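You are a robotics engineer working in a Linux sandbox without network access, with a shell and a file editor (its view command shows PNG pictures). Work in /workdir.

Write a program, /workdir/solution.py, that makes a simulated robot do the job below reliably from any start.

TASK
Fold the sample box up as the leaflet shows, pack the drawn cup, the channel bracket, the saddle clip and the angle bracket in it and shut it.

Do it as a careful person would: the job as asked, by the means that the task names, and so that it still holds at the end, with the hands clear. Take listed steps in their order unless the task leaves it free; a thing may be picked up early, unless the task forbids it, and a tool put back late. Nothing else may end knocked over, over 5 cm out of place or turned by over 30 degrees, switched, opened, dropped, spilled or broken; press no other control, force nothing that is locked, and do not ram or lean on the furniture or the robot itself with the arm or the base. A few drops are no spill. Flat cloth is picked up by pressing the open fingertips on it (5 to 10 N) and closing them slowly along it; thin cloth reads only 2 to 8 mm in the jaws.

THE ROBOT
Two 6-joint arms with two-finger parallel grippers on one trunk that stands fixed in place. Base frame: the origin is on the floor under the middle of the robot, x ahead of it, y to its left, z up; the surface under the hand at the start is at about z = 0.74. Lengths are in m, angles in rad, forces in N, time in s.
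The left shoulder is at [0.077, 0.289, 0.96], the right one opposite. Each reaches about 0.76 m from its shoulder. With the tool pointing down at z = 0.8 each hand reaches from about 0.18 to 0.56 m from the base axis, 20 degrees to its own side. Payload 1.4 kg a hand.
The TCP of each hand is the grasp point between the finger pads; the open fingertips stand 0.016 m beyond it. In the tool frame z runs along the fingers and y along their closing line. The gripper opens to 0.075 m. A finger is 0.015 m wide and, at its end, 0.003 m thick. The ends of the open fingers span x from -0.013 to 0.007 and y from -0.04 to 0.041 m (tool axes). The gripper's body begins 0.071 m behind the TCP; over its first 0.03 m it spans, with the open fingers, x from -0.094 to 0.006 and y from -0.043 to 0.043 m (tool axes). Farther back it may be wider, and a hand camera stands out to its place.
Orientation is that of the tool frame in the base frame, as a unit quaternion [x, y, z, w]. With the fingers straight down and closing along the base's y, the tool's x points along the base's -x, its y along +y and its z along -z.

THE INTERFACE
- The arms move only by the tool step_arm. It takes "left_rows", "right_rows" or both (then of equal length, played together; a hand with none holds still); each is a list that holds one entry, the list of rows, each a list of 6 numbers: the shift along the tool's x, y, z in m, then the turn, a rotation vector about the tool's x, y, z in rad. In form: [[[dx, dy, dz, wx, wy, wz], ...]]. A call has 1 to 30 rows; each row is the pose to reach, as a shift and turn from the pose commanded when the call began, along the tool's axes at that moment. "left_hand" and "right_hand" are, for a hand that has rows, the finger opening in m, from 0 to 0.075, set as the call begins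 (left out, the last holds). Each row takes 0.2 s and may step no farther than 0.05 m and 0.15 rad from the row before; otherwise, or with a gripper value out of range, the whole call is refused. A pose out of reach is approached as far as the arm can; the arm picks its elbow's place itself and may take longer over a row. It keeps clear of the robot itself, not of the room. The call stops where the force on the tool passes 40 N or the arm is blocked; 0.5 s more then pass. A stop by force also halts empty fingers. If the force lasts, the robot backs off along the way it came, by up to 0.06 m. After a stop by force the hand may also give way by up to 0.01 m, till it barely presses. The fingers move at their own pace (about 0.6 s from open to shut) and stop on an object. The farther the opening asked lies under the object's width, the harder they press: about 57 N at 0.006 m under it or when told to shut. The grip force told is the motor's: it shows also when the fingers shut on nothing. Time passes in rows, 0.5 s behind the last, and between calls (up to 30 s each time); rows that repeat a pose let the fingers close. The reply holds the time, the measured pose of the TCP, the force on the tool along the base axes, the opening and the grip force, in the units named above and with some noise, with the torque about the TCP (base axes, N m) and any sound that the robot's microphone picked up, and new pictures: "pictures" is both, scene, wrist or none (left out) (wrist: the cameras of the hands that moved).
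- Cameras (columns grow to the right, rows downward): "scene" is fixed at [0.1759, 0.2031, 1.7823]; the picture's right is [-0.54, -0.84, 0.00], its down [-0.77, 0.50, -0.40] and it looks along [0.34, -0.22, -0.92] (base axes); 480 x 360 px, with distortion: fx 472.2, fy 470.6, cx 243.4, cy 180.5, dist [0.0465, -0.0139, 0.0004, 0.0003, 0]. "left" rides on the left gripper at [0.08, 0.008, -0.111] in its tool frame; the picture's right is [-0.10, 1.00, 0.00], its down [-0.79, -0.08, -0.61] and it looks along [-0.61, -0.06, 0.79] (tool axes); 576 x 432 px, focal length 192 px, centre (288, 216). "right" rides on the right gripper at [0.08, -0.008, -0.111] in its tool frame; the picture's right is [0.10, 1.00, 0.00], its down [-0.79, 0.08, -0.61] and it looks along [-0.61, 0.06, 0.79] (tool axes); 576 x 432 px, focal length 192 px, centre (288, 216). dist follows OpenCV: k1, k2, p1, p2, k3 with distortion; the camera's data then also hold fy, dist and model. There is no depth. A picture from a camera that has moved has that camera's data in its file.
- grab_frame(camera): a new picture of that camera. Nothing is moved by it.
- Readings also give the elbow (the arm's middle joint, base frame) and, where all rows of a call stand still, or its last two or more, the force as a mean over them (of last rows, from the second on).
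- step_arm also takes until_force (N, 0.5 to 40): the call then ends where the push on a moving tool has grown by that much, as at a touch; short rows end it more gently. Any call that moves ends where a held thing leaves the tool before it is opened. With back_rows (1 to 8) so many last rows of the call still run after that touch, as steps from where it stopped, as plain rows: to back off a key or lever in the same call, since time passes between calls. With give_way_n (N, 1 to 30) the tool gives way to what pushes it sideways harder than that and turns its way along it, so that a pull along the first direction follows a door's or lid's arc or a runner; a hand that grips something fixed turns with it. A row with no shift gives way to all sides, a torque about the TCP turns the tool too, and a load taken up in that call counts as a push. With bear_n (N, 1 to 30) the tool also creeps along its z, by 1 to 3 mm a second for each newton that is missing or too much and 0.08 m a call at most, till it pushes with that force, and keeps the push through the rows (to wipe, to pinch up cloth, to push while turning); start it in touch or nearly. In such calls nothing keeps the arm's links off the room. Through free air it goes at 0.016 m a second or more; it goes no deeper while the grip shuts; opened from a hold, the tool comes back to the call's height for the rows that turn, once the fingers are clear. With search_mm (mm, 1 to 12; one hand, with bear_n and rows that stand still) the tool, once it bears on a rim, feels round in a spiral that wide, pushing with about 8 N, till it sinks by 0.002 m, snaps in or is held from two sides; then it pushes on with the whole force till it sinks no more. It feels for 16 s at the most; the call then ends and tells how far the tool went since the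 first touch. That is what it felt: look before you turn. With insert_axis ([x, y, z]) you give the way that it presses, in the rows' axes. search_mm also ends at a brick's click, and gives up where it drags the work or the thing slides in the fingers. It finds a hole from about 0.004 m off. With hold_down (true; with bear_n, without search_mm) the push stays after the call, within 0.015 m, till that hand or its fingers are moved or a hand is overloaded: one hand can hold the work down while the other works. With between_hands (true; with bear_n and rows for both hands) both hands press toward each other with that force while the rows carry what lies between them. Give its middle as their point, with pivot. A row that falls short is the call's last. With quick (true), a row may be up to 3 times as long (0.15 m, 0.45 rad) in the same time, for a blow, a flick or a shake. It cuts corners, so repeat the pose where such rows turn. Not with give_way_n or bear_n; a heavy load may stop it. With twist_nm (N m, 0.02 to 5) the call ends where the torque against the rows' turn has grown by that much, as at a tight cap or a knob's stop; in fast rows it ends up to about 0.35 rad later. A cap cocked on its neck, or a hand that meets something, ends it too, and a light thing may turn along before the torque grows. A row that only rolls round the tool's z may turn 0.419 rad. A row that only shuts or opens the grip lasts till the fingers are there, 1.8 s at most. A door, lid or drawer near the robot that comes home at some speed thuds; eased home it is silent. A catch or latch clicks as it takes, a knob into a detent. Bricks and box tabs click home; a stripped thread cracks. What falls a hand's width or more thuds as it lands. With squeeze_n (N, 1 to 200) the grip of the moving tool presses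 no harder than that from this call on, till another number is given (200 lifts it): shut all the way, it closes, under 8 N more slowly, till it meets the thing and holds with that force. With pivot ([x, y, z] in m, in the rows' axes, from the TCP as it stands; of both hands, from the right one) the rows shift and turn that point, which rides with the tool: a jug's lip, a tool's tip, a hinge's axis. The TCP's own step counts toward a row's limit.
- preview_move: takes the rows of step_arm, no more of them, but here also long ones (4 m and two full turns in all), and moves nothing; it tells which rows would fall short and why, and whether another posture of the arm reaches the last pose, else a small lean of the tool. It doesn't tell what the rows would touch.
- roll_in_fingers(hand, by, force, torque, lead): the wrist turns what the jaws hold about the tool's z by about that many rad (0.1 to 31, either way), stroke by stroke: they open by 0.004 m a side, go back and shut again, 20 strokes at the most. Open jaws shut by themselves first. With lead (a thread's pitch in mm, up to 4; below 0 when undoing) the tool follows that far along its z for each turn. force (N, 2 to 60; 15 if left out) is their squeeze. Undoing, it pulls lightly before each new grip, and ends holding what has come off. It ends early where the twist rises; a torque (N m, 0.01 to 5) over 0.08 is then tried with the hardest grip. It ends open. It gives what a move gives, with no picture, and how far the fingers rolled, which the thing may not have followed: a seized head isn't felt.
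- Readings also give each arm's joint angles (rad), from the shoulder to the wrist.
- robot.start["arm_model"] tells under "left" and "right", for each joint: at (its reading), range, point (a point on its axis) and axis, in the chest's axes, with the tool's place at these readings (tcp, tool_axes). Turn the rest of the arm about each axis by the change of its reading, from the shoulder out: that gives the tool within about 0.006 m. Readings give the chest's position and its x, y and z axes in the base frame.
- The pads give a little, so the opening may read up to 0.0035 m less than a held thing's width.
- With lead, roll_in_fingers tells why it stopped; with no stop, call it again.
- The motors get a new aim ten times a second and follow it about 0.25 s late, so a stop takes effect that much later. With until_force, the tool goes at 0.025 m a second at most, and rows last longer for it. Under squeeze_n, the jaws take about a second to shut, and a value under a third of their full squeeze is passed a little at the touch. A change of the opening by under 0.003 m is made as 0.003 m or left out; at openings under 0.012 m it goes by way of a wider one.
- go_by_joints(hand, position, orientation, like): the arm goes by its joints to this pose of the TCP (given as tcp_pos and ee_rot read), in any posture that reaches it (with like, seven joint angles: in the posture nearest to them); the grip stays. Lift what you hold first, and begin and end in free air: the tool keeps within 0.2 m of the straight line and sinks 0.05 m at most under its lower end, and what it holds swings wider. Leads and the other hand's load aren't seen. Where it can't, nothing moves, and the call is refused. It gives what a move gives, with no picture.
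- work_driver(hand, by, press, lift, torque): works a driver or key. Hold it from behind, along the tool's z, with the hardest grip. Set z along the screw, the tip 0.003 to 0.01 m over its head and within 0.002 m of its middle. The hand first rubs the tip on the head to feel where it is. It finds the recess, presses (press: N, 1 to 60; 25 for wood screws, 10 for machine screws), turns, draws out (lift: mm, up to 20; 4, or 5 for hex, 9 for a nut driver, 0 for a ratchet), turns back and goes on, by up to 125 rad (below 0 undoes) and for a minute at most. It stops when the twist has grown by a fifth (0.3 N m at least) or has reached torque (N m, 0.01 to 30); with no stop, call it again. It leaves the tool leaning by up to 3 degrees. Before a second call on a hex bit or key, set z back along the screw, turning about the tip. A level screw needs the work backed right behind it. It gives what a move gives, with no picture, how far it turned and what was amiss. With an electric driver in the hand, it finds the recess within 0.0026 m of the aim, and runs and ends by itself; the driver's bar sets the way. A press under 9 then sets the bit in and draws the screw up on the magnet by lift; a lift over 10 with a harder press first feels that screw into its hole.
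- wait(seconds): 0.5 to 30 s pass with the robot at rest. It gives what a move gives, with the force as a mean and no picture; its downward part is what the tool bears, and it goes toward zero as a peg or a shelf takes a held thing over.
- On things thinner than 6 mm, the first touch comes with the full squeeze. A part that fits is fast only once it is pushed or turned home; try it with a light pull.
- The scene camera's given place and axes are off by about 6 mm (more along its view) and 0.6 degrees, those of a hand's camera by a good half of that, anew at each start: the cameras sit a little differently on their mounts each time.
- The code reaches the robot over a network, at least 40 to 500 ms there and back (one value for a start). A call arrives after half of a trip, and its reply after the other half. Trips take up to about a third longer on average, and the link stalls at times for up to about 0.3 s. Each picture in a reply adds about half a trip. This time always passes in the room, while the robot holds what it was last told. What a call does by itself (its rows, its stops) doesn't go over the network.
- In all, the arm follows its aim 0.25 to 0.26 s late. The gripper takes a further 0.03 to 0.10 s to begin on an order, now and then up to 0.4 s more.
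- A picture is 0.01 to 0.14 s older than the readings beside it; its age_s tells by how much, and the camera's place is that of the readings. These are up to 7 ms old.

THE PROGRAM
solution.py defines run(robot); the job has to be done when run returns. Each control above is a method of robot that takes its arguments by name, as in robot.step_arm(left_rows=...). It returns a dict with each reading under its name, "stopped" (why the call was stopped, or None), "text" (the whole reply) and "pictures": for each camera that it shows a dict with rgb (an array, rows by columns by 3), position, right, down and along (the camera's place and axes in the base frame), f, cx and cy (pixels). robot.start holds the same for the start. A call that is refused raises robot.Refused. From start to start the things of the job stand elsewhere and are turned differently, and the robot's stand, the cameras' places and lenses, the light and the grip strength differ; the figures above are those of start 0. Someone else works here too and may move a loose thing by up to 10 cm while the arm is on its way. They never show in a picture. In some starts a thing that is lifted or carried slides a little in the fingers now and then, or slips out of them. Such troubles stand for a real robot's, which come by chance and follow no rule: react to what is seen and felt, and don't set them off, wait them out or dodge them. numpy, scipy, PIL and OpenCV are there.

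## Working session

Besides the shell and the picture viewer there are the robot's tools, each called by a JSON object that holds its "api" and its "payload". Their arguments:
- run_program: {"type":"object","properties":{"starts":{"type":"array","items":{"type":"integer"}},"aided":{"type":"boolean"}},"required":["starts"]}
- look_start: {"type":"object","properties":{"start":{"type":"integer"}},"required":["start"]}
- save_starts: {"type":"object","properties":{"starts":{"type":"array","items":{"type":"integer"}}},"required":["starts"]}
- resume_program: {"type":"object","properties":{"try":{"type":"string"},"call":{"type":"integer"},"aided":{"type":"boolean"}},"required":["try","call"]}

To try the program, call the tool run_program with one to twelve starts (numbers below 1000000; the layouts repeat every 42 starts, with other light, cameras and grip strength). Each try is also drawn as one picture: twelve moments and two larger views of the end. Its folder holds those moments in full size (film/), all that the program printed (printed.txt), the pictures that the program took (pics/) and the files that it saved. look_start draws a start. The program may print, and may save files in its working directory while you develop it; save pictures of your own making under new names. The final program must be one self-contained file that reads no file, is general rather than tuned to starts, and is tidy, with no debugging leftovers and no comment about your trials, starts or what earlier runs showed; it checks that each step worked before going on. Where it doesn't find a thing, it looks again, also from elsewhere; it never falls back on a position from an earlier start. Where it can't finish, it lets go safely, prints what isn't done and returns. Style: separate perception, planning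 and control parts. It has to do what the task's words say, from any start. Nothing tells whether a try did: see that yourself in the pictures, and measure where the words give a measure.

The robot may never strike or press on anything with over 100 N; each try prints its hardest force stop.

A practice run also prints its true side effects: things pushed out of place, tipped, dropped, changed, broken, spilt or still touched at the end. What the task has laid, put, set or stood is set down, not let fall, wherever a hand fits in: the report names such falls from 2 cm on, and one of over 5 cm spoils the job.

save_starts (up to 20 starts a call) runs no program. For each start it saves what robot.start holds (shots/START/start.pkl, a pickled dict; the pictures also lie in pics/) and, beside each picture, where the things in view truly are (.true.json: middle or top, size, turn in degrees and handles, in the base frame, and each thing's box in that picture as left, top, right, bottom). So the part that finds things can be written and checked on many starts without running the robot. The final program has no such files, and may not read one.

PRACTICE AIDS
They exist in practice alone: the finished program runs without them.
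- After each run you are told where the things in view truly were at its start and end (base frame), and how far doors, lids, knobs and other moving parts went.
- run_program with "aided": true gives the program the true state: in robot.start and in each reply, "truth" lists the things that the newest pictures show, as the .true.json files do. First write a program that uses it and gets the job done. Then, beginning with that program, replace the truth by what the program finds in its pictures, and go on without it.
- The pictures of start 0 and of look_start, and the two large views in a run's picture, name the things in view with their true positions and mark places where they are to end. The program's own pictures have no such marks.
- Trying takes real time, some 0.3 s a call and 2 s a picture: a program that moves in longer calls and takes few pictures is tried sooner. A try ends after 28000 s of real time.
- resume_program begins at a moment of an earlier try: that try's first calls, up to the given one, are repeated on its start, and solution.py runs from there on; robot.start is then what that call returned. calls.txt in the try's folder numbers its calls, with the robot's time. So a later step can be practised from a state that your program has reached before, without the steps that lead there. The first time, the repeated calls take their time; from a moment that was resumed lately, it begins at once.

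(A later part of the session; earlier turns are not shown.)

```bash
cd /workdir; cat src/s8_plan.py src/s1_arm.py
```

```text
# ======================================================================================== planning: paths

class Room:
    """All that is known to stand on the table."""

    def __init__(self):
        self.table, self.box, self.parts = None, None, {}

    def move_box(self, box):
        """Takes the box's new state; what it holds goes with it."""
        for name, part in self.parts.items():
            if self.box.holds(part):
                self.parts[name] = Part(name, box.at(*self.box.local(part.middle)), part.yaw + box.yaw - self.box.yaw, part.match)
        self.box = box

    def on_floor(self, place):
        """The place on the table, or on the card where that lies flat."""
        depth = self.box.first_hit(np.r_[place[:2], TABLE + 0.008], -UP[None])[0][0]
        return np.r_[place[:2], TABLE + CARD * (depth < 1)]

    def gap_to(self, balls, without=None, floor=0.0):
        """The room round spheres, with the table taken higher by floor. The fingertips' small ones may touch it."""
        bottom = balls[:, 2] - balls[:, 3] - TABLE
        if self.table is None:
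            return bottom.min() - PART_HEIGHT
        low = balls[bottom < max(0.26, bottom.min() + 0.01)]
        others = np.vstack([self.table.tall] + [part.balls() for name, part in self.parts.items() if name != without])
        return min(bottom[balls[:, 3] > 0.0085].min() - floor, self.box.gap_to(low), balls_apart(low, others))


def rest_pose(hand):
    return np.array([0.3, 0.42 * SIDE[hand], TABLE + 0.17]), frame((0.25, 0, -1), (-1, 0, 0))


def survey_poses(hand, box):
    """Poses from which a hand's camera sees the blank, spread so that they tell the joints' errors apart."""
    middle, mirrored = np.clip(box.at(0, 70, 0), (0.33, -0.04, TABLE), (0.42, 0.04, TABLE)), np.array([1, SIDE[hand], 1])
    for shift, z, x in (((0.0, 0.12, 0.14), (0, 0, -1), (-1, 0, 0)),
                        ((0.0, 0.24, 0.13), (0, 0, -1), (-0.2, 1, 0)),
                        ((-0.02, 0.16, 0.08), (0.1, -0.7, -1), (0, 1, 0)),
                        ((0.04, 0.1, 0.09), (0, -1.1, -1), (-1, 0, 0)),
                        ((-0.04, 0.11, 0.07), (-0.25, 0, -1), (-1, 0, 0)),
                        ((-0.04, -0.02, 0.1), (0.1, 0, -1), (-1, -1.2, 0)),
                        ((-0.03, 0.13, 0.1), (0.2, 0.45, -1), (-1, 0, 0)),
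                        ((-0.06, 0.06, 0.13), (0.45, -0.2, -1), (-1, 0, 0)),
                        ((0.03, 0.2, 0.22), (0.35, -0.1, -1), (-1, 0.6, 0))):
        yield middle + shift * mirrored, frame(z * mirrored, x * mirrored)


def viewpoints(hand, place):
    """Poses from which a hand's camera sees a place on the table, each from another side."""
    out = (place - shoulder(hand)) * (1, 1, 0)
    spot = place - unit(out) * max(0.03, np.linalg.norm(out) - 0.46)
    for turn in (0, 0.9, -0.9):
        yield np.r_[spot[:2], TABLE + 0.09], frame(0.3 * unit(out) - UP, -rz(turn) @ out)


def clearance(arm, p, R, room, gap, load=None, without=None, floor=0.0):
    """The room that is left round an arm in a pose, beyond what the other arm and the trunk need. load: spheres in the tool's axes."""
    posture = Posture(arm.hand, np.clip(joints_for(arm.hand, p - R @ arm.point, R)[0], COMMAND_LOW, COMMAND_HIGH))
    balls = posture.balls(gap)
    if load is not None:
        balls = np.vstack([balls, np.c_[posture.p + load[:, :3] @ posture.R.T, load[:, 3]]])
    return min(room.gap_to(balls, without, floor), balls_apart(balls, arm.other.balls()) - 0.015, trunk_gap(balls) - 0.005)


def route(arm, p, R, room, gap, load=None):
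    """Waypoints that go over to p while the joints turn evenly, no higher than what is in the way demands."""
    p0, R0, _ = arm.goal
    q0, q1 = (joints_for(arm.hand, place - axes @ arm.point, axes)[0] for place, axes in ((p0, R0), (p, R)))
    shares = np.linspace(0, 1, 2 + int(max(np.linalg.norm(p - p0) / 0.03, abs(q1 - q0).max() / 0.09)))
    turning = [R0] + [Posture(arm.hand, q0 + (q1 - q0) * share).R for share in shares[1:-1]] + [R]
    places, heights = p0 + (p - p0) * shares[:, None], []
    for place, axes in zip(places, turning):
        merits = {}
        for height in np.arange(max(place[2], TABLE + 0.036), max(place[2] + 0.01, TABLE + 0.27), 0.012):
            merits[height] = clearance(arm, np.r_[place[:2], height], axes, room, gap, load, floor=PART_HEIGHT) - 0.02 * (height - place[2])
            if merits[height] > 0.014 - 0.02 * (height - place[2]):
                break
        heights.append(max(merits, key=merits.get))
    raised = np.where(np.array(heights) > places[:, 2], heights, 0)
    raised = np.maximum(raised, np.maximum(np.r_[raised[1:], 0], np.r_[0, raised[:-1]]))
    raised = np.minimum(np.maximum.accumulate(raised), np.maximum.accumulate(raised[::-1])[::-1])
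    places[:, 2] = np.maximum(places[:, 2], raised)
    return [*zip(places, turning), (p, R)]


# ======================================================================================== planning: places for the box

# For each stage: the best x and y of the base's middle, the least x, the table needed before that middle, and how y gives way with x.
STATIONS = {'far side': (0.385, -0.05, 0.32, 0.079, -1.0), 'walls': (0.385, -0.05, 0.355, 0.079, -1.0), 'back ears': (0.385, -0.05, 0.355, 0.05, 2.5),
            'lid': (0.39, -0.15, 0.345, 0.079, 0.3), 'shut': (0.385, -0.02, 0.35, 0.055, 0.0)}


def station(box, table, work):
    """Where the box should stand for a stage of the work: in both arms' reach, off the leaflet, with table under what they press on."""
    x, y, least, support, slant = STATIONS[work]
    goal = box.changed((x, y * box.mirror), 0.0)
    while goal.gap_to(table.tall) < 0.03 and goal.middle[0] > least:
        goal = goal.changed(goal.middle - (0.005, 0, 0))
    goal = goal.changed(goal.middle + max(0, support - table.inset(goal.middle)) * np.array([1, slant * box.mirror, 0]))
    return goal.changed(goal.middle + (snag(goal, table, work, 0.005), 0, 0))


def snag(box, table, work, margin=0.0):
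    """How far along x the box must shift, lest a finger that hooks its near panel catch the table's edge instead."""
    edge = {'walls': (-137.6, -55), 'lid': (-125, 249)}.get(work)
    if edge is None:
        return 0.0
    inset = table.inset(box.at(*edge, 0))
    back, ahead = -0.004 - margin - inset, 0.021 + margin - inset
    return min(back, ahead, key=abs) if back < 0 < ahead else 0.0


def swept_area(box, goals):
    """Points of the table that the card covers on its way to these places, one after the other."""
    points = []
    for goal in goals:
        points += [box.towards(goal, share).faces()[::3] for share in np.linspace(0, 1, 6)]
        box = goal
    return np.vstack(points)[:, :2]


def plan_drag(front_arm, lid_arm, room, goal):
    """A stroke of two hands pressed on the flat blank, which follows them only in part.

    Gives {arm: (start, end, axes)} and the box as it should lie afterwards.
    """
    box, follows, strokes = room.box, 0.65, {}
    share = min(1, 0.07 / max(np.linalg.norm(goal.at(0, y, 0) - box.at(0, y, 0)) for y in (-160, 240)))
    after = box.towards(goal, share)
    for arm, ys in ((front_arm, (-158, -110, -55)), (lid_arm, (245, 205, 165))):
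        options = []
        for x, y, tilt, turn in itertools.product((0, -45, 45), ys, (0, -0.25, 0.25, 0.5, 0.8), (0, -0.7, 0.7)):
            before, way = box.at(x, y, 3), (after.at(x, y, 3) - box.at(x, y, 3)) / follows
            ends = [before + way * (k - (1 - follows) / 2) for k in (0, 1)]
            out = unit((before - shoulder(arm.hand)) * (1, 1, 0))
            R = frame(tilt * out - UP, -rz(turn) @ out)
            merit = (min(0.25, *(arm.slack(p + height * UP, R) for p in ends for height in (0, 0.05))) - 0.1 * abs(tilt) - 0.03 * abs(turn)
                     + 10 * min(room.table.inset(np.array(ends)).min() - 0.03, 0) - 0.001 * abs(y - ys[0]) - 0.0005 * abs(x))
            options.append((merit, (*ends, R)))
        options = sorted(options, key=lambda option: -option[0])[:20]
        strokes[arm] = max(options, key=lambda option: option[0] + 20 * min(0, *(
            clearance(arm, p + 0.012 * UP, option[1][2], room, 0) - 0.008 for p in option[1][:2])))[1]
    return strokes, after


# ======================================================================================== planning: grips on the parts

class Grip:
    """A hand's hold on a part, which may fall short of the best point. Closing jaws turn the part by twist; part tells how it stands then."""

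    def __init__(self, arm, part, point, angle, width, tilt, short, twist):
        self.arm, self.width = arm, width
        self.part = Part(part.name, part.to_room(point) - rz(part.yaw + twist) @ point, part.yaw + twist)
        out = heading(angle + np.pi / 2)
        self.place = point + out * (0.006 * np.tan(tilt) - short) + UP * np.interp(abs(tilt), rad([0, 49, 53]), (0.0045, 0.0085, 0.012))
        self.axes = frame(out * np.tan(tilt) - UP, -out)
        self.gap = min(FULL_GAP, width + 0.024 + 0.045 * abs(twist))
        self.effort = 0.25 * abs(tilt) + 0.5 * abs(twist) + 20 * short

    def pose(self, part, height=0.0):
        return part.to_room(self.place) + height * UP, rz(part.yaw) @ self.axes

    def load(self):
        """The part as spheres in the tool's axes."""
        p, R = self.pose(self.part)
        return np.c_[(self.part.balls()[:, :3] - p) @ R + TIP, self.part.balls()[:, 3]]


def grips_on(part, arms, room):
    """The grips that an arm reaches without touching anything else, the easiest first."""
    grips = []
    for arm, (rank, (point, angle, width)) in itertools.product(arms, enumerate(part.shape.grips)):
        round_part = part.shape.period < 1
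        reaches = [(tilt, 0) for tilt in rad([0, -14, 12, 24, 33, 40, 45, 49])] + [(tilt, 0.006 if round_part else 0.015) for tilt in rad([49, 53])]
        for flip, (tilt, short), twist in itertools.product((0, np.pi), reaches, rad([0] if round_part else [0, -15, 15, -30, 30])):
            grip = Grip(arm, part, point, angle + flip, width, tilt, short, twist)
            p, R = grip.pose(grip.part)
            slack = min(arm.slack(p, R), arm.slack(p + 0.025 * UP, R))
            grip.effort += (0.06 * rank * (not round_part) - min(slack, 0.25) + 0.02 * np.linalg.norm(turn_between(arm.goal[1], R))
                            + 0.3 * np.linalg.norm(p - shoulder(arm.hand)))
            if slack > 0.02:
                grips.append(grip)
    for least in (0.009, 0.002, -0.005):
        for grip in sorted(grips, key=lambda grip: grip.effort)[:120]:
            if clearance(grip.arm, *grip.pose(grip.part), room, grip.gap, without=part.name) > least:
                yield grip


def best_place(grip, room, places):
    """Of some places, [(middle, bonus), ...], the one at which the grip sets the part down best, with the part turned to suit."""
    arm, best = grip.arm, (-np.inf, None)
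    for (middle, bonus), turn in itertools.product(places, rad(np.arange(-180, 180, 15))):
        part = Part(grip.part.name, middle, grip.part.yaw + turn)
        p, R = grip.pose(part)
        slack = min(arm.slack(p, R), arm.slack(p + 0.07 * UP, R) + 0.1)
        merit = bonus + min(slack, 0.25) - 0.02 * abs(turn) + 0.3
        if slack > 0.04 and merit > best[0]:
            room_left = clearance(arm, p, R, room, grip.width + 0.012, grip.load(), without=part.name)
            merit += 20 * min(room_left - 0.015, 0)
            if room_left > -0.005 and merit > best[0]:
                best = (merit, part)
    return best[1]


def plan_carry(part, arms, room, places_for):
    """A grip on the part and the part as that grip can set it down, or None. places_for gives the places that an arm may choose from."""
    for grip in itertools.islice(grips_on(part, arms, room), 12):
        target = best_place(grip, room, places_for(grip.arm))
        if target:
            return grip, target


def parking_places(arm, part, room, area):
    """Bare places within easy reach, beside the area that the box needs; the near and roomy ones first."""
    others = np.array([other.middle for other in room.parts.values() if other.name != part.name] + [2 * UP])
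    places = []
    for x, y in itertools.product(np.arange(0.26, 0.52, 0.02), np.arange(0.24, 0.56, 0.02)):
        place = np.array([x, y * SIDE[arm.hand], TABLE])
        spare = (room.table.inset(place) - 0.04, np.linalg.norm(area - place[:2], axis=1).min() - 0.06,
                 np.linalg.norm(others - place, axis=1).min() - 0.065, 0.45 - np.linalg.norm((place - shoulder(arm.hand))[:2]))
        if min(spare) > 0:
            places.append((place, 3 * np.minimum(spare, (0.05, 0.03, 0.035, 0.03)).sum() - 0.4 * np.linalg.norm(place - part.middle)))
    return sorted(places, key=lambda entry: -entry[1])[:10]


def packing_places(arm, part, room):
    """The box's free quarters, kept clear of where the wings and the flap come down; far ones on the arm's own side first."""
    box = room.box
    others = np.array([other.middle for other in room.parts.values() if other.name != part.name] + [2 * UP])
    places = [(box.at(x, y, 3), 0.002 * x + 0.004 * y * box.mirror * SIDE[arm.hand]) for x in (36, -36) for y in (-24, 35)]
    return [(place, bonus) for place, bonus in places if np.linalg.norm(others - place, axis=1).min() > 0.042]


def well_packed(box, part):
    x, y, _ = box.local(part.to_room(part.shape.corners)).T
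    return abs(x).max() < 73 and -62 < y.min() and y.max() < 72


# ======================================================================================== models: arm and hand

SIDE = {'left': 1, 'right': -1}
JOINT_LOW = np.array([-2.583, -1.536, 0.035, -1.536, 0.035, -2.059])
JOINT_HIGH = np.array([3.019, 2.059, 3.054, 1.536, 3.107, 2.059])
UPPER_ARM = 0.264
FOREARM = np.array([0.245, 0.0, 0.06])
WRIST = 0.074
HAND = np.array([0.044, 0.0, 0.1663])
TIP = np.array([0.0, 0.0, 0.016])
DOWN = frame((0, 0, -1), (-1, 0, 0))
FULL_GAP = 0.075


def shoulder(hand):
    return np.array([0.06, 0.3 * SIDE[hand], 0.96])


def from_shoulder(places):
    """How far places lie out from the nearer shoulder."""
    return np.hypot(places[..., 0] - shoulder('left')[0], abs(places[..., 1]) - shoulder('left')[1])


def ball_row(a, b, count, radius):
    return [(*p, radius) for p in np.linspace(a, b, count)]


PALM_BALLS = np.array(ball_row((-0.044, 0, -0.182), (-0.044, 0, -0.11), 4, 0.032)
                      + [(x, y, -0.09, 0.018) for x in (-0.08, -0.056, -0.032, -0.008) for y in (-0.03, 0, 0.03)])
CAMERA_BALLS = np.array(ball_row((-0.005, 0, -0.138), (0.065, 0, -0.135), 5, 0.01) + [(0.09, 0, -0.133, 0.024)])
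FINGER_BALLS = np.array([(-2, 1.5, -2, 2.5), (3, 1.5, -2, 2.5), (2, 2, -10, 4), (-7, 2, -10, 4), (0, 3, -20, 6), (-13, 3, -20, 6),
                         (-2, 6, -35, 8), (-15, 6, -35, 8), (-26, 4, -35, 7), (-4, 9, -52, 11), (-23, 9, -52, 11), (-42, 7, -52, 9),
                         (-7, 14, -71, 15), (-32, 14, -71, 15), (-57, 12, -71, 13), (-80, 10, -76, 12)]) / 1000


def hand_balls(tips, R, gap):
    """Spheres (x, y, z, radius) that cover a gripper whose fingertips are at tips; those of its camera come last."""
    finger = FINGER_BALLS + (0, gap / 2, 0, 0)
    balls = np.vstack([finger, finger * (1, -1, 1, 1), PALM_BALLS, CAMERA_BALLS])
    return np.c_[tips + balls[:, :3] @ R.T, balls[:, 3]]


def balls_apart(a, b):
    return (np.linalg.norm(a[:, None, :3] - b[None, :, :3], axis=2) - a[:, None, 3] - b[None, :, 3]).min()


def trunk_gap(balls):
    """Room between the spheres and the shelf that carries the arms."""
    outside = np.maximum(abs(balls[:, :3] - (0.03, 0, 0.868)) - (0.13, 0.48, 0.025), 0)
    return (np.linalg.norm(outside, axis=1) - balls[:, 3]).min()


class Posture:
    """An arm at given joint angles: the TCP's pose p, R and each joint's pivot and axis."""

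    def __init__(self, hand, q):
        s = SIDE[hand]
        turned = rz(-s * q[0])
        upper = turned @ ry(q[1])
        self.fore = upper @ ry(q[2] - np.pi / 2)
        self.wrist = self.fore @ ry(q[3] - np.pi / 2)
        leant = self.wrist @ rx(s * (q[4] - np.pi / 2))
        first = shoulder(hand) + 0.02 * turned[:, 0]
        elbow = first + UPPER_ARM * upper[:, 2]
        wrist = elbow + self.fore @ FOREARM
        cross = wrist - WRIST * self.wrist[:, 2]
        self.R = leant @ rz(s * q[5]) @ DOWN
        self.p = cross + self.R @ HAND
        self.pivots = np.array([shoulder(hand), first, elbow, wrist, cross, cross])
        self.axes = np.array([-s * UP, *[turned[:, 1]] * 3, s * self.wrist[:, 0], s * leant[:, 2]])

    def jacobian(self, place):
        """How a place that rides on the tool shifts, and the tool turns, with each joint."""
        return np.vstack([np.cross(self.axes, place - self.pivots).T, self.axes.T])

    def weight_torque(self):
        torque = np.zeros(6)
        for mass, place, joints in ((1.225, self.pivots[2], 2), (0.725, self.pivots[3], 3), (0.635, self.pivots[4], 4),
                                    (0.7, self.p + self.R @ (-0.04, 0, -0.09), 6)):
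            torque[:joints] -= 9.81 * mass * self.jacobian(place)[2, :joints]
        return torque

    def balls(self, gap):
        """Spheres that cover the arm from the elbow on."""
        _, _, elbow, wrist, cross, _ = self.pivots
        links = (ball_row(elbow + self.fore @ (0.02, 0, 0.06), wrist, 7, 0.04)
                 + ball_row(wrist - 0.012 * self.axes[3], wrist + 0.012 * self.axes[3], 2, 0.04)
                 + ball_row(wrist + self.wrist @ (0.045, 0, -0.03), cross + 0.062 * self.wrist[:, 0], 3, 0.036))
        return np.vstack([links, hand_balls(self.p + self.R @ TIP, self.R, gap)])


def joints_for(hand, p, R):
    """Joint angles for a pose of the TCP, and the slack (rad) that is left to the nearest limit: below 0 if out of reach."""
    s = SIDE[hand]
    cross = p - R @ HAND - shoulder(hand)
    yaw = np.arctan2(cross[1], cross[0])
    M = rz(-yaw) @ R @ DOWN.T
    lean, pitch, roll = np.arcsin(np.clip(-M[1, 2], -1, 1)), np.arctan2(M[0, 2], M[2, 2]), np.arctan2(M[1, 0], M[1, 1])
    out, up = np.hypot(*cross[:2]) - 0.02 + WRIST * np.sin(pitch), cross[2] + WRIST * np.cos(pitch)
    span, fore = np.hypot(out, up), np.linalg.norm(FOREARM)
    bend = np.arccos(np.clip((span ** 2 - UPPER_ARM ** 2 - fore ** 2) / (2 * UPPER_ARM * fore), -1, 1))
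    q1 = np.arctan2(out, up) - np.arctan2(fore * np.sin(bend), UPPER_ARM + fore * np.cos(bend))
    q2 = bend + np.arctan2(FOREARM[2], FOREARM[0])
    q = np.array([-s * yaw, q1, q2, pitch + np.pi - q1 - q2, s * lean + np.pi / 2, s * roll])
    return q, min((q - JOINT_LOW).min(), (JOINT_HIGH - q).min(), 10 * (UPPER_ARM + fore - span))
```

```bash
cd /workdir; cat dev/layer.py; cat mk.sh; cat tmp/h1.py; cat tmp/lg.py
```

```text
# ---------------------------------------------------------------- development layer
import pickle, base64, traceback, time, zlib
np.set_printoptions(precision=3, suppress=True, linewidth=200)
TRUTH, DUMP, NOTES, LOG, COUNT = {}, {}, [], [], {'scene': 0, 'left': 0, 'right': 0}
RESUME = None; STEP = [0]; CLOCK = [0]; CALL0 = [0]; STOP_AT = None; JOB = [None]
def note(*a):
    NOTES.append(f"[{len(LOG) + CALL0[0]} t{CLOCK[0]:.0f}] " + ' '.join(f'{x:.3g}' if isinstance(x, float) else str(x) for x in a))
_print = print
def print(*a): note('PRINT', *a); _print(*a)
def absorb(r):
    CLOCK[0] = r.get('clock', CLOCK[0])
    for t in r.get('truth') or []: TRUTH[t['name']] = dict(t, call=len(LOG))
class Recorder:
    def __init__(s, robot): s._r = robot; s.start = robot.start; s.Refused = robot.Refused; absorb(robot.start)
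    def __getattr__(s, name):
        f = getattr(s._r, name)
        def call(**kw):
            try: r = f(**kw)
            except s.Refused as e: note('REFUSED', name, str(e)[:200]); raise
            small = {k: v for k, v in r.items() if k != 'pictures'}
            small['pictures'] = {c: {k: v for k, v in p.items() if k != 'rgb'} for c, p in (r.get('pictures') or {}).items()}
            for c in small['pictures']: COUNT[c] += 1; small['pictures'][c]['index'] = COUNT[c]
            if JOB[0]: small['arms'] = {a.hand: (a.goal, a.point, a.joint_error(a.joints)) for a in JOB[0].arms}
            LOG.append((name, kw, small)); absorb(r)
            for l in r['text'].split('\n'):
                if l != 'taken' and (not l.startswith(('left', 'right', 'chest', 'clock', 'stops so', 'truth')) or 'reach' in l or 'short' in l): note('   >', l[:170])
            return r
        return call
_view = Eyes.view
def view(self, camera):
    v = _view(self, camera); v.index = COUNT[camera]; DUMP.setdefault('views', {})[camera, v.index] = (len(LOG), v.joints, self.tints[camera], {h: (a.balls().astype('f4')) for h, a in self.rig.arms.items()}, v.drift); SEEN.append((camera, v.index)); return v
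Eyes.view = view; SEEN = []
def plain(o):
    if isinstance(o, dict): return {k: plain(v) for k, v in o.items() if k not in ('frames', 'shape', 'rig')}
    if isinstance(o, (list, tuple)): return type(o)(plain(v) for v in o)
    if hasattr(o, '__dict__'): return {'__class__': type(o).__name__, **plain(o.__dict__)}
    return o
def true_name(n, mirror):
    n = {'front': 'front wall', 'rim': 'wall top', 'inner': 'inner wall', 'back': 'back wall', 'flap': 'lid flap'}.get(n, n).replace('wing', 'lid wing')
    return 'sample box ' + n.replace('near', 'left' if mirror > 0 else 'right').replace('far', 'right' if mirror > 0 else 'left')
def true_pose():
    T = TRUTH.get('sample box')
    return (np.array(T['centre']), wrap(rad(T['yaw']), np.pi), T['tilt']) if T else None
def gauge():
    return DUMP.get('gauge')
def from_truth(p):
    c, yaw, g = gauge(); return g + rz(yaw) @ ((np.array(p) - c) * [1, 1, 0])
TOLD = {}
_look = Job.look
def look(self, arm, *searches):
    n0 = len(SEEN); before = self.box; t0 = time.process_time(); QUAL.clear()
    try: _look(self, arm, *searches)
    finally:
        b = self.box; loose = {n for r in searches for ns in r for n in ns}; out = []
        for n, a in b.folds.items():
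            t = TRUTH.get(true_name(n, b.mirror), {}); tv = t.get('now') if t.get('call', -99) >= len(LOG) - 3 else None
            if n in loose or abs(a - TOLD.get(n, 0)) > 4 or (tv is not None and abs(tv - a) > 5):
                out.append(''.join(w[0] for w in n.split()) + (n[1] if ' ' not in n else '') + f'={a:.0f}' + (f'({tv:.0f})' if tv is not None else '')); TOLD[n] = a
        e = ''
        if true_pose() and gauge():
            p, yaw, tilt = true_pose(); d = (b.middle - from_truth(p)) * 1000; e = f"err {d[0]:.0f},{d[1]:.0f},{np.degrees(wrap(b.yaw - yaw - gauge()[1], np.pi)):.0f}" + (f' TILT{tilt}' if tilt else '')
        note('look', ','.join(f'{c[0]}{i}' for c, i in SEEN[n0:]), 'q' + '/'.join(f'{q:.2f}:{a:.0f}' for q, a in QUAL), f'at {b.middle[0] * 1000:.0f},{b.middle[1] * 1000:.0f},{np.degrees(b.yaw):.0f}', e, f'w{abs(arm.wobble).max() * 1000:.0f}', *out)
        DUMP.setdefault('looks', []).append((len(LOG), SEEN[n0:], plain(before), searches, plain(b)))
        DUMP.setdefault('moments', {})[len(LOG) + CALL0[0]] = (STEP[0], state(self))
Job.look = look; QUAL = []
_bq = box_quality
def box_quality(*a): r = _bq(*a); QUAL.append(r); return r
_np = Job.note_parts
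def note_parts(self, views, near=None):
    r = _np(self, views, near); note('parts', ','.join(f'{v.camera[0]}{v.index}' for v in views), *[part_note(self.room.parts[n]) for n in r])
    if STEP[0]: DUMP.setdefault('moments', {})[len(LOG) + CALL0[0]] = (STEP[0], state(self))
    DUMP.setdefault('partlooks', []).append((len(LOG), [(v.camera, v.index) for v in views], near, plain(self.box))); return r
Job.note_parts = note_parts
def part_note(P):
    t = TRUTH.get(P.name); s = f"{P.name[:3]} {P.match:.2f} {P.middle[0] * 1000:.0f},{P.middle[1] * 1000:.0f}"
    if t and gauge(): s += f" ({np.linalg.norm((P.middle - from_truth(t['centre']))[:2]) * 1000:.0f}mm {np.degrees(wrap(P.yaw - rad(t['yaw']) - gauge()[1], P.shape.period)):.0f}d" + (f" TILT{t['tilt']}" if t.get('tilt') else '') + ')'
    return s
_survey = Job.survey
def survey(self):
    _survey(self); b = self.box
    if true_pose(): p, yaw, _ = true_pose(); DUMP['gauge'] = (p, wrap(b.yaw - yaw, np.pi), b.middle)
    DUMP['cal'] = self.calibration.values.copy(); DUMP['table'] = plain(self.room.table); DUMP['box0'] = plain(b)
    note('survey', 'mirror', b.mirror, f'at {b.middle[0] * 1000:.0f},{b.middle[1] * 1000:.0f},{np.degrees(b.yaw):.0f}', 'edge', self.room.table.limits[0], 'leaflet', self.room.table.tall[:, 0].min(), *[part_note(P) for P in self.room.parts.values()])
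Job.survey = survey
def traced(name, obj=None):
    f = getattr(obj, name) if obj else globals()[name]
    def g(*a, **k):
        note(name, *[round(x) if isinstance(x, float) else x for x in a if isinstance(x, (int, float, str))], *[f"{x.arm.hand[0]} {x.part.name[:3]} w{x.width * 1000:.0f} tilt{np.degrees(np.arccos(-x.axes[2, 2])):.0f}" for x in a if isinstance(x, Grip)])
        r = f(*a, **k)
        if name == 'stroke': NOTES[-1] += f' -> {r}'
        if name == 'take': note('   took', r, round(a[0].arm.opening * 1000, 1))
        return r
    setattr(obj, name, g) if obj else globals().__setitem__(name, g)
for n in 'drag slide stroke push_over turn_ear roll_over press_rim lift_by_wing sweep ease_back straddle tuck_in take set_down'.split(): traced(n)
traced('begin', FrontLift); traced('crease_rim', FrontLift); traced('let_go', Job); traced('locate', Job); traced('search_parts', Job)
def state(job):
    return dict(cal=job.calibration.values.copy(), arms={a.hand: plain(a.__dict__) for a in job.arms}, reading={k: v for k, v in job.rig.reading.items() if k not in ('pictures', 'truth')}, clicks=job.rig.clicks,
                tints=dict(job.eyes.tints), room=plain(job.room), holds=dict(job.holds), standing=set(job.standing), gauge=gauge())
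def restore(job, st):
    job.calibration.values[:] = st['cal']; job.rig.reading = dict(st['reading']); job.rig.clicks = st['clicks']; job.eyes.tints = st['tints']; job.eyes.samples = {}; job.holds = st['holds']; job.standing = st.get('standing') or {n for n, a in st['room']['box']['folds'].items() if a > 58}; DUMP['gauge'] = st['gauge']
    for a in job.arms: a.__dict__.update(st['arms'][a.hand])
    r = st['room']; b = r['box']; job.room.box = Box(b['middle'], b['yaw'], b['mirror'], b['folds']); t = Table.__new__(Table); t.__dict__.update({k: v for k, v in r['table'].items() if k != '__class__'}); job.room.table = t
    job.room.parts = {n: Part(n, p['middle'], p['yaw'], p['match']) for n, p in r['parts'].items()}
    DUMP['cal'] = st['cal']; DUMP['table'] = r['table']
TRIES = {}; MAX_TRIES = 2
class Enough(BaseException): pass
_attempt = Job.attempt
def attempt(self, title, step):
    k = [t for t, _ in self.steps()].index(title)
    if RESUME and k < RESUME[0]: return True
    DUMP.setdefault('states', {})[k] = (len(LOG) + CALL0[0], state(self))
    if k == STOP_AT: raise Enough
    note(f'=== {k}', title); STEP[0] = k
    def counted():
        TRIES[k] = TRIES.get(k, 0) + 1
        if TRIES[k] > MAX_TRIES: raise Enough
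        step()
    return _attempt(self, title, counted)
Job.attempt = attempt
def run(robot):
    global RESUME
    t0 = time.process_time()
    try:
        rec = Recorder(robot)
        if RESUME:
            RESUME = pickle.loads(zlib.decompress(base64.b64decode(RESUME))); CALL0[0] = RESUME[1]; rec.start = {**RESUME[2]['reading'], 'pictures': {}}
        job = JOB[0] = Job(rec)
        if RESUME: restore(job, RESUME[2])
        job.work()
    except Enough: pass
    except Exception: note(traceback.format_exc()); _print(traceback.format_exc()[-300:])
    finally:
        note('cpu', round(time.process_time() - t0))
        open('notes.txt', 'w').write('\n'.join(NOTES) + '\n'); pickle.dump((LOG, plain(DUMP)), open('log.pkl', 'wb'))
# mk.sh [stop_step|-] [run step]  : builds the development solution.py, optionally resuming RUN at STEP
cd /workdir; cat src/s*.py dev/layer.py > solution.py
if [ -n "$1" ] && [ "$1" != "-" ]; then echo "STOP_AT = $1" >> solution.py; fi
if [ -n "$2" ]; then python3 - $2 $3 <<'P'
import sys,glob,pickle,zlib,base64
d=sorted(glob.glob(f'/workdir/runs/{sys.argv[1]}*'))[-1]; D=pickle.load(open(d+'/log.pkl','rb'))[1]; k=int(sys.argv[2])
if k<20: n,st=D['states'][k]
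else: n=k; k,st=D['moments'][n]
open('/workdir/solution.py','a').write('RESUME = %r\n'%base64.b64encode(zlib.compress(pickle.dumps((k,n,st),2))).decode()); print('resume',d.split('/')[-1],'call',n)
P
fi
python3 -c "exec(open('/workdir/solution.py').read())"
import sys
sys.argv=['x']; __name__='x'
exec(open('/workdir/dev/dry2.py').read())
# working arm postures for the far/near side at the stations
def postures(x0,y0,name,top):
    global J
    J=Job(Stub(L[0]['start'])); J.room.box=Box((x0,y0),0,1); arm=J.front_arm; out=[]
    old=Arm.aim
    def aim(s,p,R,F):
        r=_aim(s,p,R,F); out.append(Posture(s.hand,s.q_goal).balls(0.06)); return r
    c=Crease(J.box,name); arm.move((c.at(-30,0,75),c.tool(0)))
    Arm.aim=aim
    stroke(arm,c,24,16,-3); push_over(arm,c,12,top)
    Arm.aim=old
    return J.box,J.lid_arm,out[::3]
for name,top in (('far side',151),('near side',145)):
  res=[]
  sets=[postures(x0,y0,name,top) for x0,y0 in ((0.385,-0.05),(0.34,-0.05))]
  def merit(x,y,lx,ly,t):
    g=a=s=9
    for box,arm,out in sets:
        p,R=box.at(x,y,3),box.tool((lx,ly,-1),(-1,t,0)); s=min(s,arm.slack(p,R),arm.slack(p+0.04*UP,R))
        if s<0.03: return None
        b=Posture(arm.hand,joints_for(arm.hand,p-R@TIP,R)[0]).balls(0)
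        a=min(a,min(balls_apart(b,o) for o in out))
    hb=hand_balls(p,R,0)
    for ang in (90,110,125,135,145,153):
        bb=box.changed(folds={name:ang,'far side':ang if name=='far side' else 88}); 
        g=min(g,min((panel.outside((hb[:,:3]-sh)@tu)-hb[:,3]).min() for panel,tu,sh in zip(PANELS,*bb.frames) if 'side' in panel.name or 'ear' in panel.name))
    return g*1000,a*1000,s
  print(name,'now',merit(-10,64,0.05,-0.85,0))
  for c in itertools.product((-10,-18),(69,),(0.25,0.35),(-0.8,),(-0.3,0,0.3)):
    m=merit(*c)
    if m: res.append((min(m[0]*2,m[1]-25,m[2]*200),c,np.round(m,2)))
  for r in sorted(res,key=lambda r:-r[0])[:12]: print(r)
import sys
exec(open('/workdir/dev/off.py').read())
r=Run(sys.argv[1]); notes=open(r.dir+'/notes.txt').read().split('\n'); c0=int(notes[0][1:].split()[0]) if 'survey' not in notes[0] and 'find the' not in notes[0] else 0
hand={'r':'right','l':'left'}[sys.argv[2]]; a,b=int(sys.argv[3]),int(sys.argv[4]); names=[{'fw':'front wall','wt':'wall top','iw':'inner wall','ls':'left side','rs':'right side','lfe':'left front ear','rfe':'right front ear','lbe':'left back ear','rbe':'right back ear','bw':'back wall','fl':'lid flap','lw':'left lid wing','rw':'right lid wing'}.get(n,n) for n in sys.argv[5:]]
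lk=[l for l in r.dump['looks'] if l[0]+c0<=a]; box=mkbox(lk[-1][4]); T={}
for i,(n,kw,rep) in enumerate(r.log):
    for t in rep.get('truth') or []: T[t['name']]=t
    if not a<=i+c0+1<=b or hand+'_joint angles' not in rep: continue
    P={}
    for h in SIDE:
        goal,point,err=rep['arms'][h]; q=np.delete(rep[h+'_joint angles'],2); P[h]=Posture(h,q+err)
    goal,point,err=rep['arms'][hand]; p=P[hand].p+P[hand].R@point
    gap=balls_apart(*[P[h].balls(rep[h+'_finger_gap']) for h in SIDE])
    I=lambda v: ','.join(str(int(round(x))) for x in v)
    print(i+c0+1,n[:1]+str(len(kw.get(hand+'_rows',[[]])[0])),'G',I(box.local(goal[0])),'at',I(box.local(p)),'F',I(goal[2]@box.axes),'ft',I(np.array(rep[hand+'_ft_force'])@box.axes),'g%.0f'%(rep[hand+'_finger_gap']*1000),*(['rot',I(np.degrees(turn_between(goal[1],P[hand].R))),'ap%.0f'%(gap*1000),'sl%.2f'%joints_for(hand,P[hand].p,P[hand].R)[1]] if os.environ.get('X') else []),rep.get('stopped') and 'STOP' or '|',I([T['sample box '+n]['now'] for n in names]))
```

```bash
cd /workdir; cat runs/057*/notes.txt | cut -c1-220; X=1 python3 tmp/lg.py 057 l 620 660 bw lid lbe rbe ls rs fl lw 2>&1 | tail -45
```

```text
[606 t1044] === 7 raise the back wall
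[610 t1053] look r1 q0.90:183 at 392,-151,2 err 4,-0,0 w3 fr=90(90) ri=95(80) in=91(99) fl=63(64) ns=88(89) nfe=86(90) nbe=89(88) nw=94(98) fs=91(89) ffe=86(90) fbe=77(79) fw=102(100)
[610 t1053] slide front
[622 t1068] look r2 q0.91:186 at 383,-19,-0 err 2,-0,0 w1 ri=97(79) in=91(100)
[624 t1071] look r3 q0.85:129 at 385,-18,-0 err 3,0,0 w1 ri=96(79) in=91(100) nw=98
[631 t1083] look l1 q0.96:152 at 381,-21,-0 err 0,-2,0 w0 ri=96(84) ba=-0(-0) li=1(-0) ffe=85(90)
[631 t1083] lift_by_wing
[641 t1107] look l2 q0.74:131 at 375,-22,2 err -3,11,-0 TILT12 w3 ri=96(90) ba=41(-4) li=-25(7) nw=94(93)
[643 t1116] sweep 20
[655 t1139] ease_back 20
[659 t1145] look l3,s1 q0.13:141/0.20:136/0.14:91 at 375,-22,2 err -0,43,1 TILT52 w0 ri=96(90) ba=41 li=-25(-15)
[659 t1145] PRINT Trying to raise the back wall: the box does not look as it should
[659 t1145] let_go
[669 t1178] look r4,s2,l4 q0.17:180/0.60:441/0.61:233 at 368,-75,-1 err -4,1,1 w3 fr=101(89) ri=98(88) ba=31(-0) li=-35(0) fl=56 ns=100(89) nfe=82(90) nbe=80(88) nw=89(93) fs=85(89) fw=114(100)
[671 t1182] look r5 q0.69:210 at 372,-77,-1 err 0,-1,1 w1 fr=101(89) ri=98(88) ba=28(-0) li=-34(0) ns=94(89) nfe=86(90) nbe=82(88) fw=114(100)
[671 t1182] slide front
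[683 t1195] look r6 q0.79:176 at 387,-19,0 err -1,1,-0 w2 fr=90(89) ri=100(87) ba=26(-0) li=-32(0)
[685 t1198] look r7 q0.87:123 at 391,-18,0 err 3,1,-0 w1 ri=98(87) ba=23(-0) li=-29(0) nw=96(93) fs=92(89)
[694 t1212] look l5 q0.79:153 at 387,-20,0 err -0,-1,-0 w1 ri=98(90) ba=3(0) li=-3(-0) fw=115(100)
[694 t1212] lift_by_wing
[705 t1234] look l6,s3 q0.51:150/0.58:201/0.52:151 at 387,-27,0 err -1,-9,-0 TILT8 w2 ri=98(90) ba=38(-4) li=-19(6) ns=89(89) nw=96(90) fs=81(89) fbe=83(79) fw=120
[707 t1253] sweep 20
[719 t1276] ease_back 20
[722 t1282] look l7 q0.88:194 at 386,-23,-0 err 1,-1,0 w1 ri=98(90) ba=3(-2) li=1(6) nbe=87(87) nw=89(90) fs=90(89) fw=119(100)
[722 t1282] PRINT Trying to raise the back wall: the back wall does not stay raised
[722 t1282] let_go
[728 t1297] cpu 40
620 s0 G -72,574,170 at -72,574,172 F 0,0,0 ft 0,0,-1 g60 rot 0,0,0 ap420 sl0.63 | 0,0,88,79,89,89,64,98
621 s0 G -72,574,170 at -72,574,172 F 0,0,0 ft 1,0,-1 g60 rot 0,0,0 ap417 sl0.63 | 0,0,88,79,89,89,64,98
623 s0 G -72,574,170 at -72,574,172 F 0,0,0 ft 0,0,-1 g60 rot 0,0,0 ap489 sl0.63 | 0,0,88,79,89,89,64,98
625 s0 G -72,574,170 at -72,575,172 F 0,0,0 ft 1,0,0 g60 rot 0,0,0 ap490 sl0.63 | 0,0,88,79,89,89,64,98
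626 s0 G -72,574,170 at -72,575,172 F 0,0,0 ft 0,0,-1 g60 rot 0,0,0 ap499 sl0.63 | 0,0,88,79,89,89,64,98
627 s0 G -72,574,170 at -72,575,172 F 0,0,0 ft 1,0,0 g60 rot 0,0,0 ap498 sl0.63 | 0,0,88,79,89,89,64,98
628 s0 G -72,574,170 at -72,575,172 F 0,0,0 ft 1,0,0 g60 rot 0,0,0 ap501 sl0.63 | 0,0,88,79,89,89,64,98
629 s20 G -73,345,114 at -73,393,125 F 0,0,0 ft -2,2,0 g35 rot -1,-2,-19 ap296 sl0.66 | 0,0,88,79,89,89,64,98
630 s6 G -73,345,114 at -72,345,114 F 0,0,0 ft -1,1,1 g35 rot 0,0,0 ap239 sl0.66 | 0,0,88,79,89,89,64,98
632 s2 G -75,343,70 at -76,345,70 F 0,0,0 ft 0,0,1 g35 rot 0,0,0 ap223 sl0.84 | 0,0,88,79,89,89,64,98
633 s3 G -75,343,30 at -76,345,30 F 0,0,0 ft 0,1,1 g35 rot 0,0,0 ap208 sl0.80 | 0,0,88,79,89,89,64,98
634 s7 G -75,343,30 at -77,346,29 F 0,0,0 ft -1,2,3 g2 rot 0,0,0 ap209 sl0.80 | 0,0,88,79,89,89,64,90
635 s13 G -81,210,132 at -103,260,160 F 0,0,0 ft -7,11,4 g4 rot 5,12,-2 ap109 sl-0.01 | 9,15,88,79,89,89,64,92
636 w0 G -81,210,132 at -98,248,150 F 0,0,0 ft -4,7,2 g4 rot 4,9,-2 ap105 sl0.06 | 10,28,88,79,89,89,64,93
637 s6 G -77,287,111 at -88,290,111 F 0,0,0 ft 1,-2,0 g3 rot 2,0,-1 ap178 sl0.51 | 1,20,88,79,89,89,64,94
638 s3 G -77,287,111 at -82,287,110 F 0,0,0 ft 1,-3,0 g30 rot 1,-1,0 ap175 sl0.53 | -4,7,88,79,89,89,64,93
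639 s3 G -78,274,195 at -81,274,196 F 0,0,0 ft 0,1,-1 g30 rot 1,0,0 ap178 sl0.19 | -4,7,88,79,89,89,64,93
640 s5 G -77,301,176 at -78,301,176 F 0,0,0 ft 1,-3,1 g35 rot 0,0,0 ap213 sl0.33 | -4,7,88,79,89,89,64,93
642 s20 G -27,414,122 at -32,383,139 F 0,0,0 ft 1,0,0 g70 rot -1,5,25 ap262 sl0.67 | -4,7,88,79,89,89,64,93
643 s8 G -27,414,122 at -28,413,122 F 0,0,0 ft 0,-1,2 g70 rot 0,0,0 ap300 sl0.82 | -4,7,88,79,89,89,64,93
644 s6 G -27,408,57 at -29,409,55 F 0,0,0 ft 0,1,2 g70 rot 0,0,0 ap278 sl0.85 | -4,6,88,79,89,89,64,93
645 s3 G -27,396,62 at -26,393,62 F 0,-2,0 ft -2,3,-1 g70 rot 1,0,0 ap267 sl0.88 | -4,7,88,79,89,89,67,93
646 s5 G -27,378,97 at -26,379,100 F 0,-2,0 ft 0,1,0 g70 rot 0,0,0 ap260 sl0.92 | -4,16,88,79,89,89,66,93
647 s5 G -27,354,128 at -27,357,130 F 0,-2,-1 ft 0,3,-1 g71 rot -1,0,0 ap250 sl0.78 | -4,24,88,79,89,89,65,93
648 s5 G -27,324,154 at -27,331,156 F 0,-1,1 ft -3,5,0 g70 rot -1,0,0 ap237 sl0.66 | -4,30,88,79,89,89,65,93
649 s5 G -27,289,173 at -26,294,175 F 0,-1,0 ft -2,3,0 g70 rot -1,0,0 ap208 sl0.57 | 9,37,88,79,89,89,66,93
650 s5 G -27,252,185 at -25,251,190 F 0,-1,0 ft -3,2,1 g70 rot 1,-1,0 ap179 sl0.51 | 5,37,88,79,89,89,97,93
651 s5 G -27,212,190 at -26,224,196 F 0,-1,0 ft -1,5,2 g71 rot -2,-1,0 ap157 sl0.42 | 6,46,88,79,89,89,92,93
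652 s3 G -27,196,189 at -26,215,197 F 0,-1,0 ft -1,4,4 g71 rot -3,-1,0 ap150 sl0.38 | 6,51,88,79,89,89,88,93
653 s3 G -27,181,186 at -26,209,195 F 0,-1,0 ft -1,6,4 g71 rot -5,-1,0 ap142 sl0.34 | 6,56,88,79,89,89,86,93
654 s3 G -27,165,182 at -28,188,190 F 0,-1,0 ft -1,5,4 g68 rot -5,-1,1 ap124 sl0.33 | 6,72,88,79,89,89,70,93
655 w0 G -27,165,182 at -28,188,190 F 0,-1,0 ft -2,4,4 g68 rot -5,-1,1 ap125 sl0.33 | 6,72,88,79,89,89,70,93
656 s17 G -27,365,127 at -28,358,129 F 0,0,0 ft 2,-3,1 g68 rot 2,0,0 ap260 sl0.80 | 6,18,88,79,89,89,92,93
657 s4 G -27,380,227 at -27,376,229 F 0,0,0 ft -1,0,-2 g71 rot 1,0,0 ap313 sl0.40 | 6,-14,88,79,89,89,60,93
660 s3 G -24,341,233 at -23,340,235 F 0,0,0 ft -1,1,-1 g75 rot 0,0,0 ap313 sl0.40 | 6,-18,88,79,89,89,58,93
```

```bash
cd /workdir; ls runs | tail -30; for d in runs/04[0-9]*; do grep -l "lifted" $d/printed.txt 2>/dev/null; done; grep -l lifted runs/*/printed.txt
```

```text
038_start40
039_start40
040_start40
041_start40
042_start40
043_start40
044_start40
045_start40
046_start0
046_start13
046_start26
046_start40
047_start40
048_start0
048_start13
048_start26
049_start40
050_start40
051_start40
052_start40
053_start40
054_start40
055_start40
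056_start0
056_start13
056_start21
056_start26
056_start40
056_start8
057_start40
runs/032_start40/printed.txt
runs/034_start40/printed.txt
runs/036_start40/printed.txt
```

```bash
cd /workdir; cut -c1-260 runs/036_start40/printed.txt | head -30; sed -n 1,200p runs/055*/notes.txt | grep -n "=== 5" ; sed -n '/=== 5/,/=== 6/p' runs/055*/notes.txt | cut -c1-200
```

```text
slid r t646 tip -13,48,116 err -1,-2,0 gap 35.3 0  (0.389, -0.021, 0.742, -1.0, 0)
pinch l t662 tip -79,210,27 err -1,0,-2 gap 2.9 14 llw=90 (0.389, -0.02, 0.741, -1.0, 0)
lifted l t665 tip -83,90,139 err -5,19,7 gap 2.9 15 bw=64 l=5 (0.388, -0.018, 0.749, 0.0, 6)
off l t675 tip -81,138,195 err -3,-1,-1 gap 29.5 0 l=-1 (0.388, -0.016, 0.741, 0.0, 0)
look l t678 tip -41,290,190 err -1,0,-0 gap 29.5 0  
25,0 l t683 tip -3,266,73 err -3,-1,1 gap 69.8 2 bw=27 
50,0 l t685 tip 1,212,143 err 1,-2,1 gap 69.8 0 l=4 (0.388, -0.016, 0.742, 0.0, 0)
65,0 l t687 tip 1,166,171 err 1,-2,0 gap 69.8 0 l=7 
80,0 l t689 tip 1,115,187 err 1,-3,0 gap 69.8 0 l=8 (0.388, -0.016, 0.742, 0.0, 1)
90,0 l t690 tip 2,82,189 err 2,-1,-0 gap 69.8 0  
90,15 l t692 tip 2,48,185 err 2,0,0 gap 69.8 0 l=14 (0.388, -0.016, 0.743, 0.0, 1)
90,30 l t693 tip 1,15,172 err 1,1,-0 gap 69.8 1 l=29 
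90,46 l t695 tip -0,-13,148 err -0,3,-1 gap 69.8 0 l=45 (0.388, -0.016, 0.742, 0.0, 0)
tilted l t697 tip -0,-14,147 err -0,2,-2 gap 69.8 0 bw=90 l=46 
vblock l t700 tip -1,81,55 err -1,-3,16 gap 69.5 0 l=37 rbe=90 (0.388, -0.016, 0.741, 0.0, 0)
66 l t705 tip -0,79,53 err -0,-4,15 gap 69.5 0 l=52 (0.389, -0.018, 0.741, 0.0, 0)
before r t706 tip -2,-83,109 err -2,-0,-1 gap 0.0 43  
pushed r t708 tip -1,-58,94 err -1,6,3 gap 0.0 42  
71 r t710 tip -4,-63,80 err -4,5,1 gap 0.0 42 l=58 lf=65 (0.389, -0.019, 0.741, 0.0, 0)
76 r t711 tip -4,-66,67 err -4,5,0 gap 0.0 43 l=62 
81 r t712 tip -4,-70,55 err -4,3,-1 gap 0.0 42 l=66 lf=63 
out r t714 tip -1,-114,117 err -1,-1,1 gap 0.0 42 lf=62 
down l t716 tip 0,79,52 err 0,-5,13 gap 69.5 0 l=84 lf=49 
free l t730 tip -2,115,136 err -2,1,-2 gap 69.8 0 bw=65 l=57 lf=56 rbe=88 (0.389, -0.026, 0.741, -1.0, 0)
free l t761 tip 1,115,140 err 1,1,1 gap 69.8 0  
15:[382 t629] === 5 turn in the back ears
[382 t629] === 5 turn in the back ears
[386 t641] look r6 q0.80:162 at 395,-51,0 err 3,-0,-0 w1 ri=91(81) in=90(98)
[394 t654] look l2 q0.96:143 at 394,-52,1 err 2,-1,0 w1 ri=90(81) in=90(98) ns=87(89) nfe=85(91) nbe=-4(-5) ffe=85(91)
[394 t654] turn_ear near back ear
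[405 t678] look l3 q0.94:148 at 391,-51,3 err 2,-1,0 w1 ri=90(82) in=90(98) ns=87(89) nbe=89(89)
[408 t685] look l4 q0.96:126 at 387,-51,2 err -1,-1,-0 w2 ri=90(82) in=90(98) fs=89(89) fbe=-10(-10)
[408 t685] turn_ear far back ear
[419 t709] look l5 q0.95:128 at 388,-53,3 err -1,-2,-0 w3 ri=90(82) in=90(98) fs=89(89) fbe=79(79)
[419 t709] === 6 fold the wings and the flap
```

```bash
cd /workdir; X=1 python3 tmp/lg.py 055 l 394 420 lbe rbe ls rs 2>&1 | tail -45; grep -h "fbe=\|nbe=\|ffe=\|nfe=" runs/056*/notes.txt | grep -A0 "(.[0-9])" | cut -c1-200 | head -0; for d in runs/056*; do echo $d; grep -A1 turn_ear $d/notes.txt | grep -o "turn_ear.*\|[nf][fb]e=[-0-9]*([-0-9]*)" | tr '\n' ' '; echo; done
```

```text
395 s5 G -92,106,66 at -92,108,65 F 0,0,0 ft 3,-3,-1 g40 rot 0,0,0 ap101 sl0.03 | -5,-10,89,89
396 s3 G -90,106,31 at -91,108,29 F 0,0,0 ft -2,1,2 g40 rot 0,0,0 ap97 sl0.03 | -5,-10,89,89
397 s4 G -81,105,32 at -85,106,29 F 0,0,0 ft -2,-1,0 g2 rot -1,0,0 ap94 sl0.05 | 16,-10,89,89
398 s20 G -74,54,32 at -74,51,29 F 0,0,0 ft -4,3,-1 g2 rot 1,0,-7 ap55 sl0.70 | 144,-10,89,89
399 s1 G -74,54,32 at -77,50,29 F 0,0,0 ft 2,-4,0 g2 rot 1,0,-1 ap52 sl0.71 | 151,-10,89,89
400 w0 G -74,54,32 at -77,50,29 F 0,0,0 ft 2,-4,0 g2 rot 1,0,-1 ap52 sl0.71 | 151,-10,89,89
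401 s9 G -60,76,32 at -62,73,28 F 0,0,0 ft 2,-4,-2 g2 rot 0,0,0 ap103 sl0.76 | 97,-10,89,89
402 s2 G -60,76,32 at -62,73,28 F 0,0,0 ft 0,-1,0 g24 rot 0,1,0 ap102 sl0.76 | 89,-10,89,89
403 s2 G -61,76,77 at -62,75,76 F 0,0,0 ft 1,0,-2 g24 rot 0,0,0 ap115 sl0.61 | 89,-10,89,89
404 s12 G -70,98,87 at -70,96,86 F 0,0,0 ft 1,-1,-1 g40 rot 0,0,0 ap120 sl0.58 | 89,-10,89,89
406 s20 G 59,107,87 at 46,105,89 F 0,0,0 ft -7,4,-1 g40 rot 0,0,-10 ap123 sl0.21 | 89,-10,89,89
407 s3 G 59,107,87 at 58,106,88 F 0,0,0 ft -5,3,0 g40 rot 0,0,0 ap119 sl0.13 | 89,-10,89,89
409 s5 G 84,117,66 at 83,117,63 F 0,0,0 ft 4,-3,0 g40 rot 0,0,0 ap121 sl0.17 | 89,-10,89,89
410 s3 G 84,117,31 at 82,116,32 F 0,0,0 ft 0,0,1 g40 rot 0,0,0 ap121 sl0.24 | 89,-10,89,89
411 s4 G 77,117,31 at 78,118,27 F 0,0,0 ft 5,-1,1 g2 rot 0,0,0 ap119 sl0.30 | 89,0,89,89
412 s20 G 62,52,32 at 52,58,27 F 0,0,0 ft 2,-1,0 g2 rot 0,-1,14 ap60 sl0.33 | 89,132,89,89
413 s1 G 62,52,32 at 50,56,28 F 0,0,0 ft 0,-2,0 g3 rot -1,-1,9 ap52 sl0.34 | 89,134,89,89
414 w0 G 62,52,32 at 52,56,28 F 0,0,0 ft -1,0,0 g3 rot -1,-1,8 ap51 sl0.34 | 89,135,89,88
415 s10 G 44,78,33 at 43,81,31 F 0,0,0 ft -1,1,-1 g2 rot -1,-1,0 ap132 sl0.26 | 89,93,89,89
416 s2 G 44,78,33 at 42,79,31 F 0,0,0 ft -1,1,0 g24 rot -1,0,0 ap130 sl0.26 | 89,82,89,89
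417 s2 G 46,78,78 at 43,77,75 F 0,0,0 ft 6,-4,0 g24 rot -1,0,0 ap133 sl0.16 | 89,79,89,89
418 s15 G 56,106,87 at 56,108,83 F 0,0,0 ft 4,-3,0 g40 rot 0,0,0 ap119 sl0.15 | 89,79,89,89
420 s18 G -88,473,170 at -88,474,168 F 0,0,0 ft 2,-1,0 g40 rot 0,0,0 ap531 sl0.64 | 89,79,89,89
runs/056_start0
turn_ear near front ear nfe=89(88) turn_ear far front ear ffe=87(86) 
runs/056_start13
turn_ear near front ear nfe=89(88) turn_ear far front ear ffe=86(83) 
runs/056_start21

runs/056_start26

runs/056_start40
turn_ear near front ear nfe=90(87) turn_ear far front ear ffe=88(85) 
runs/056_start8
turn_ear near front ear nfe=89(87) turn_ear far front ear ffe=88(84) 
```

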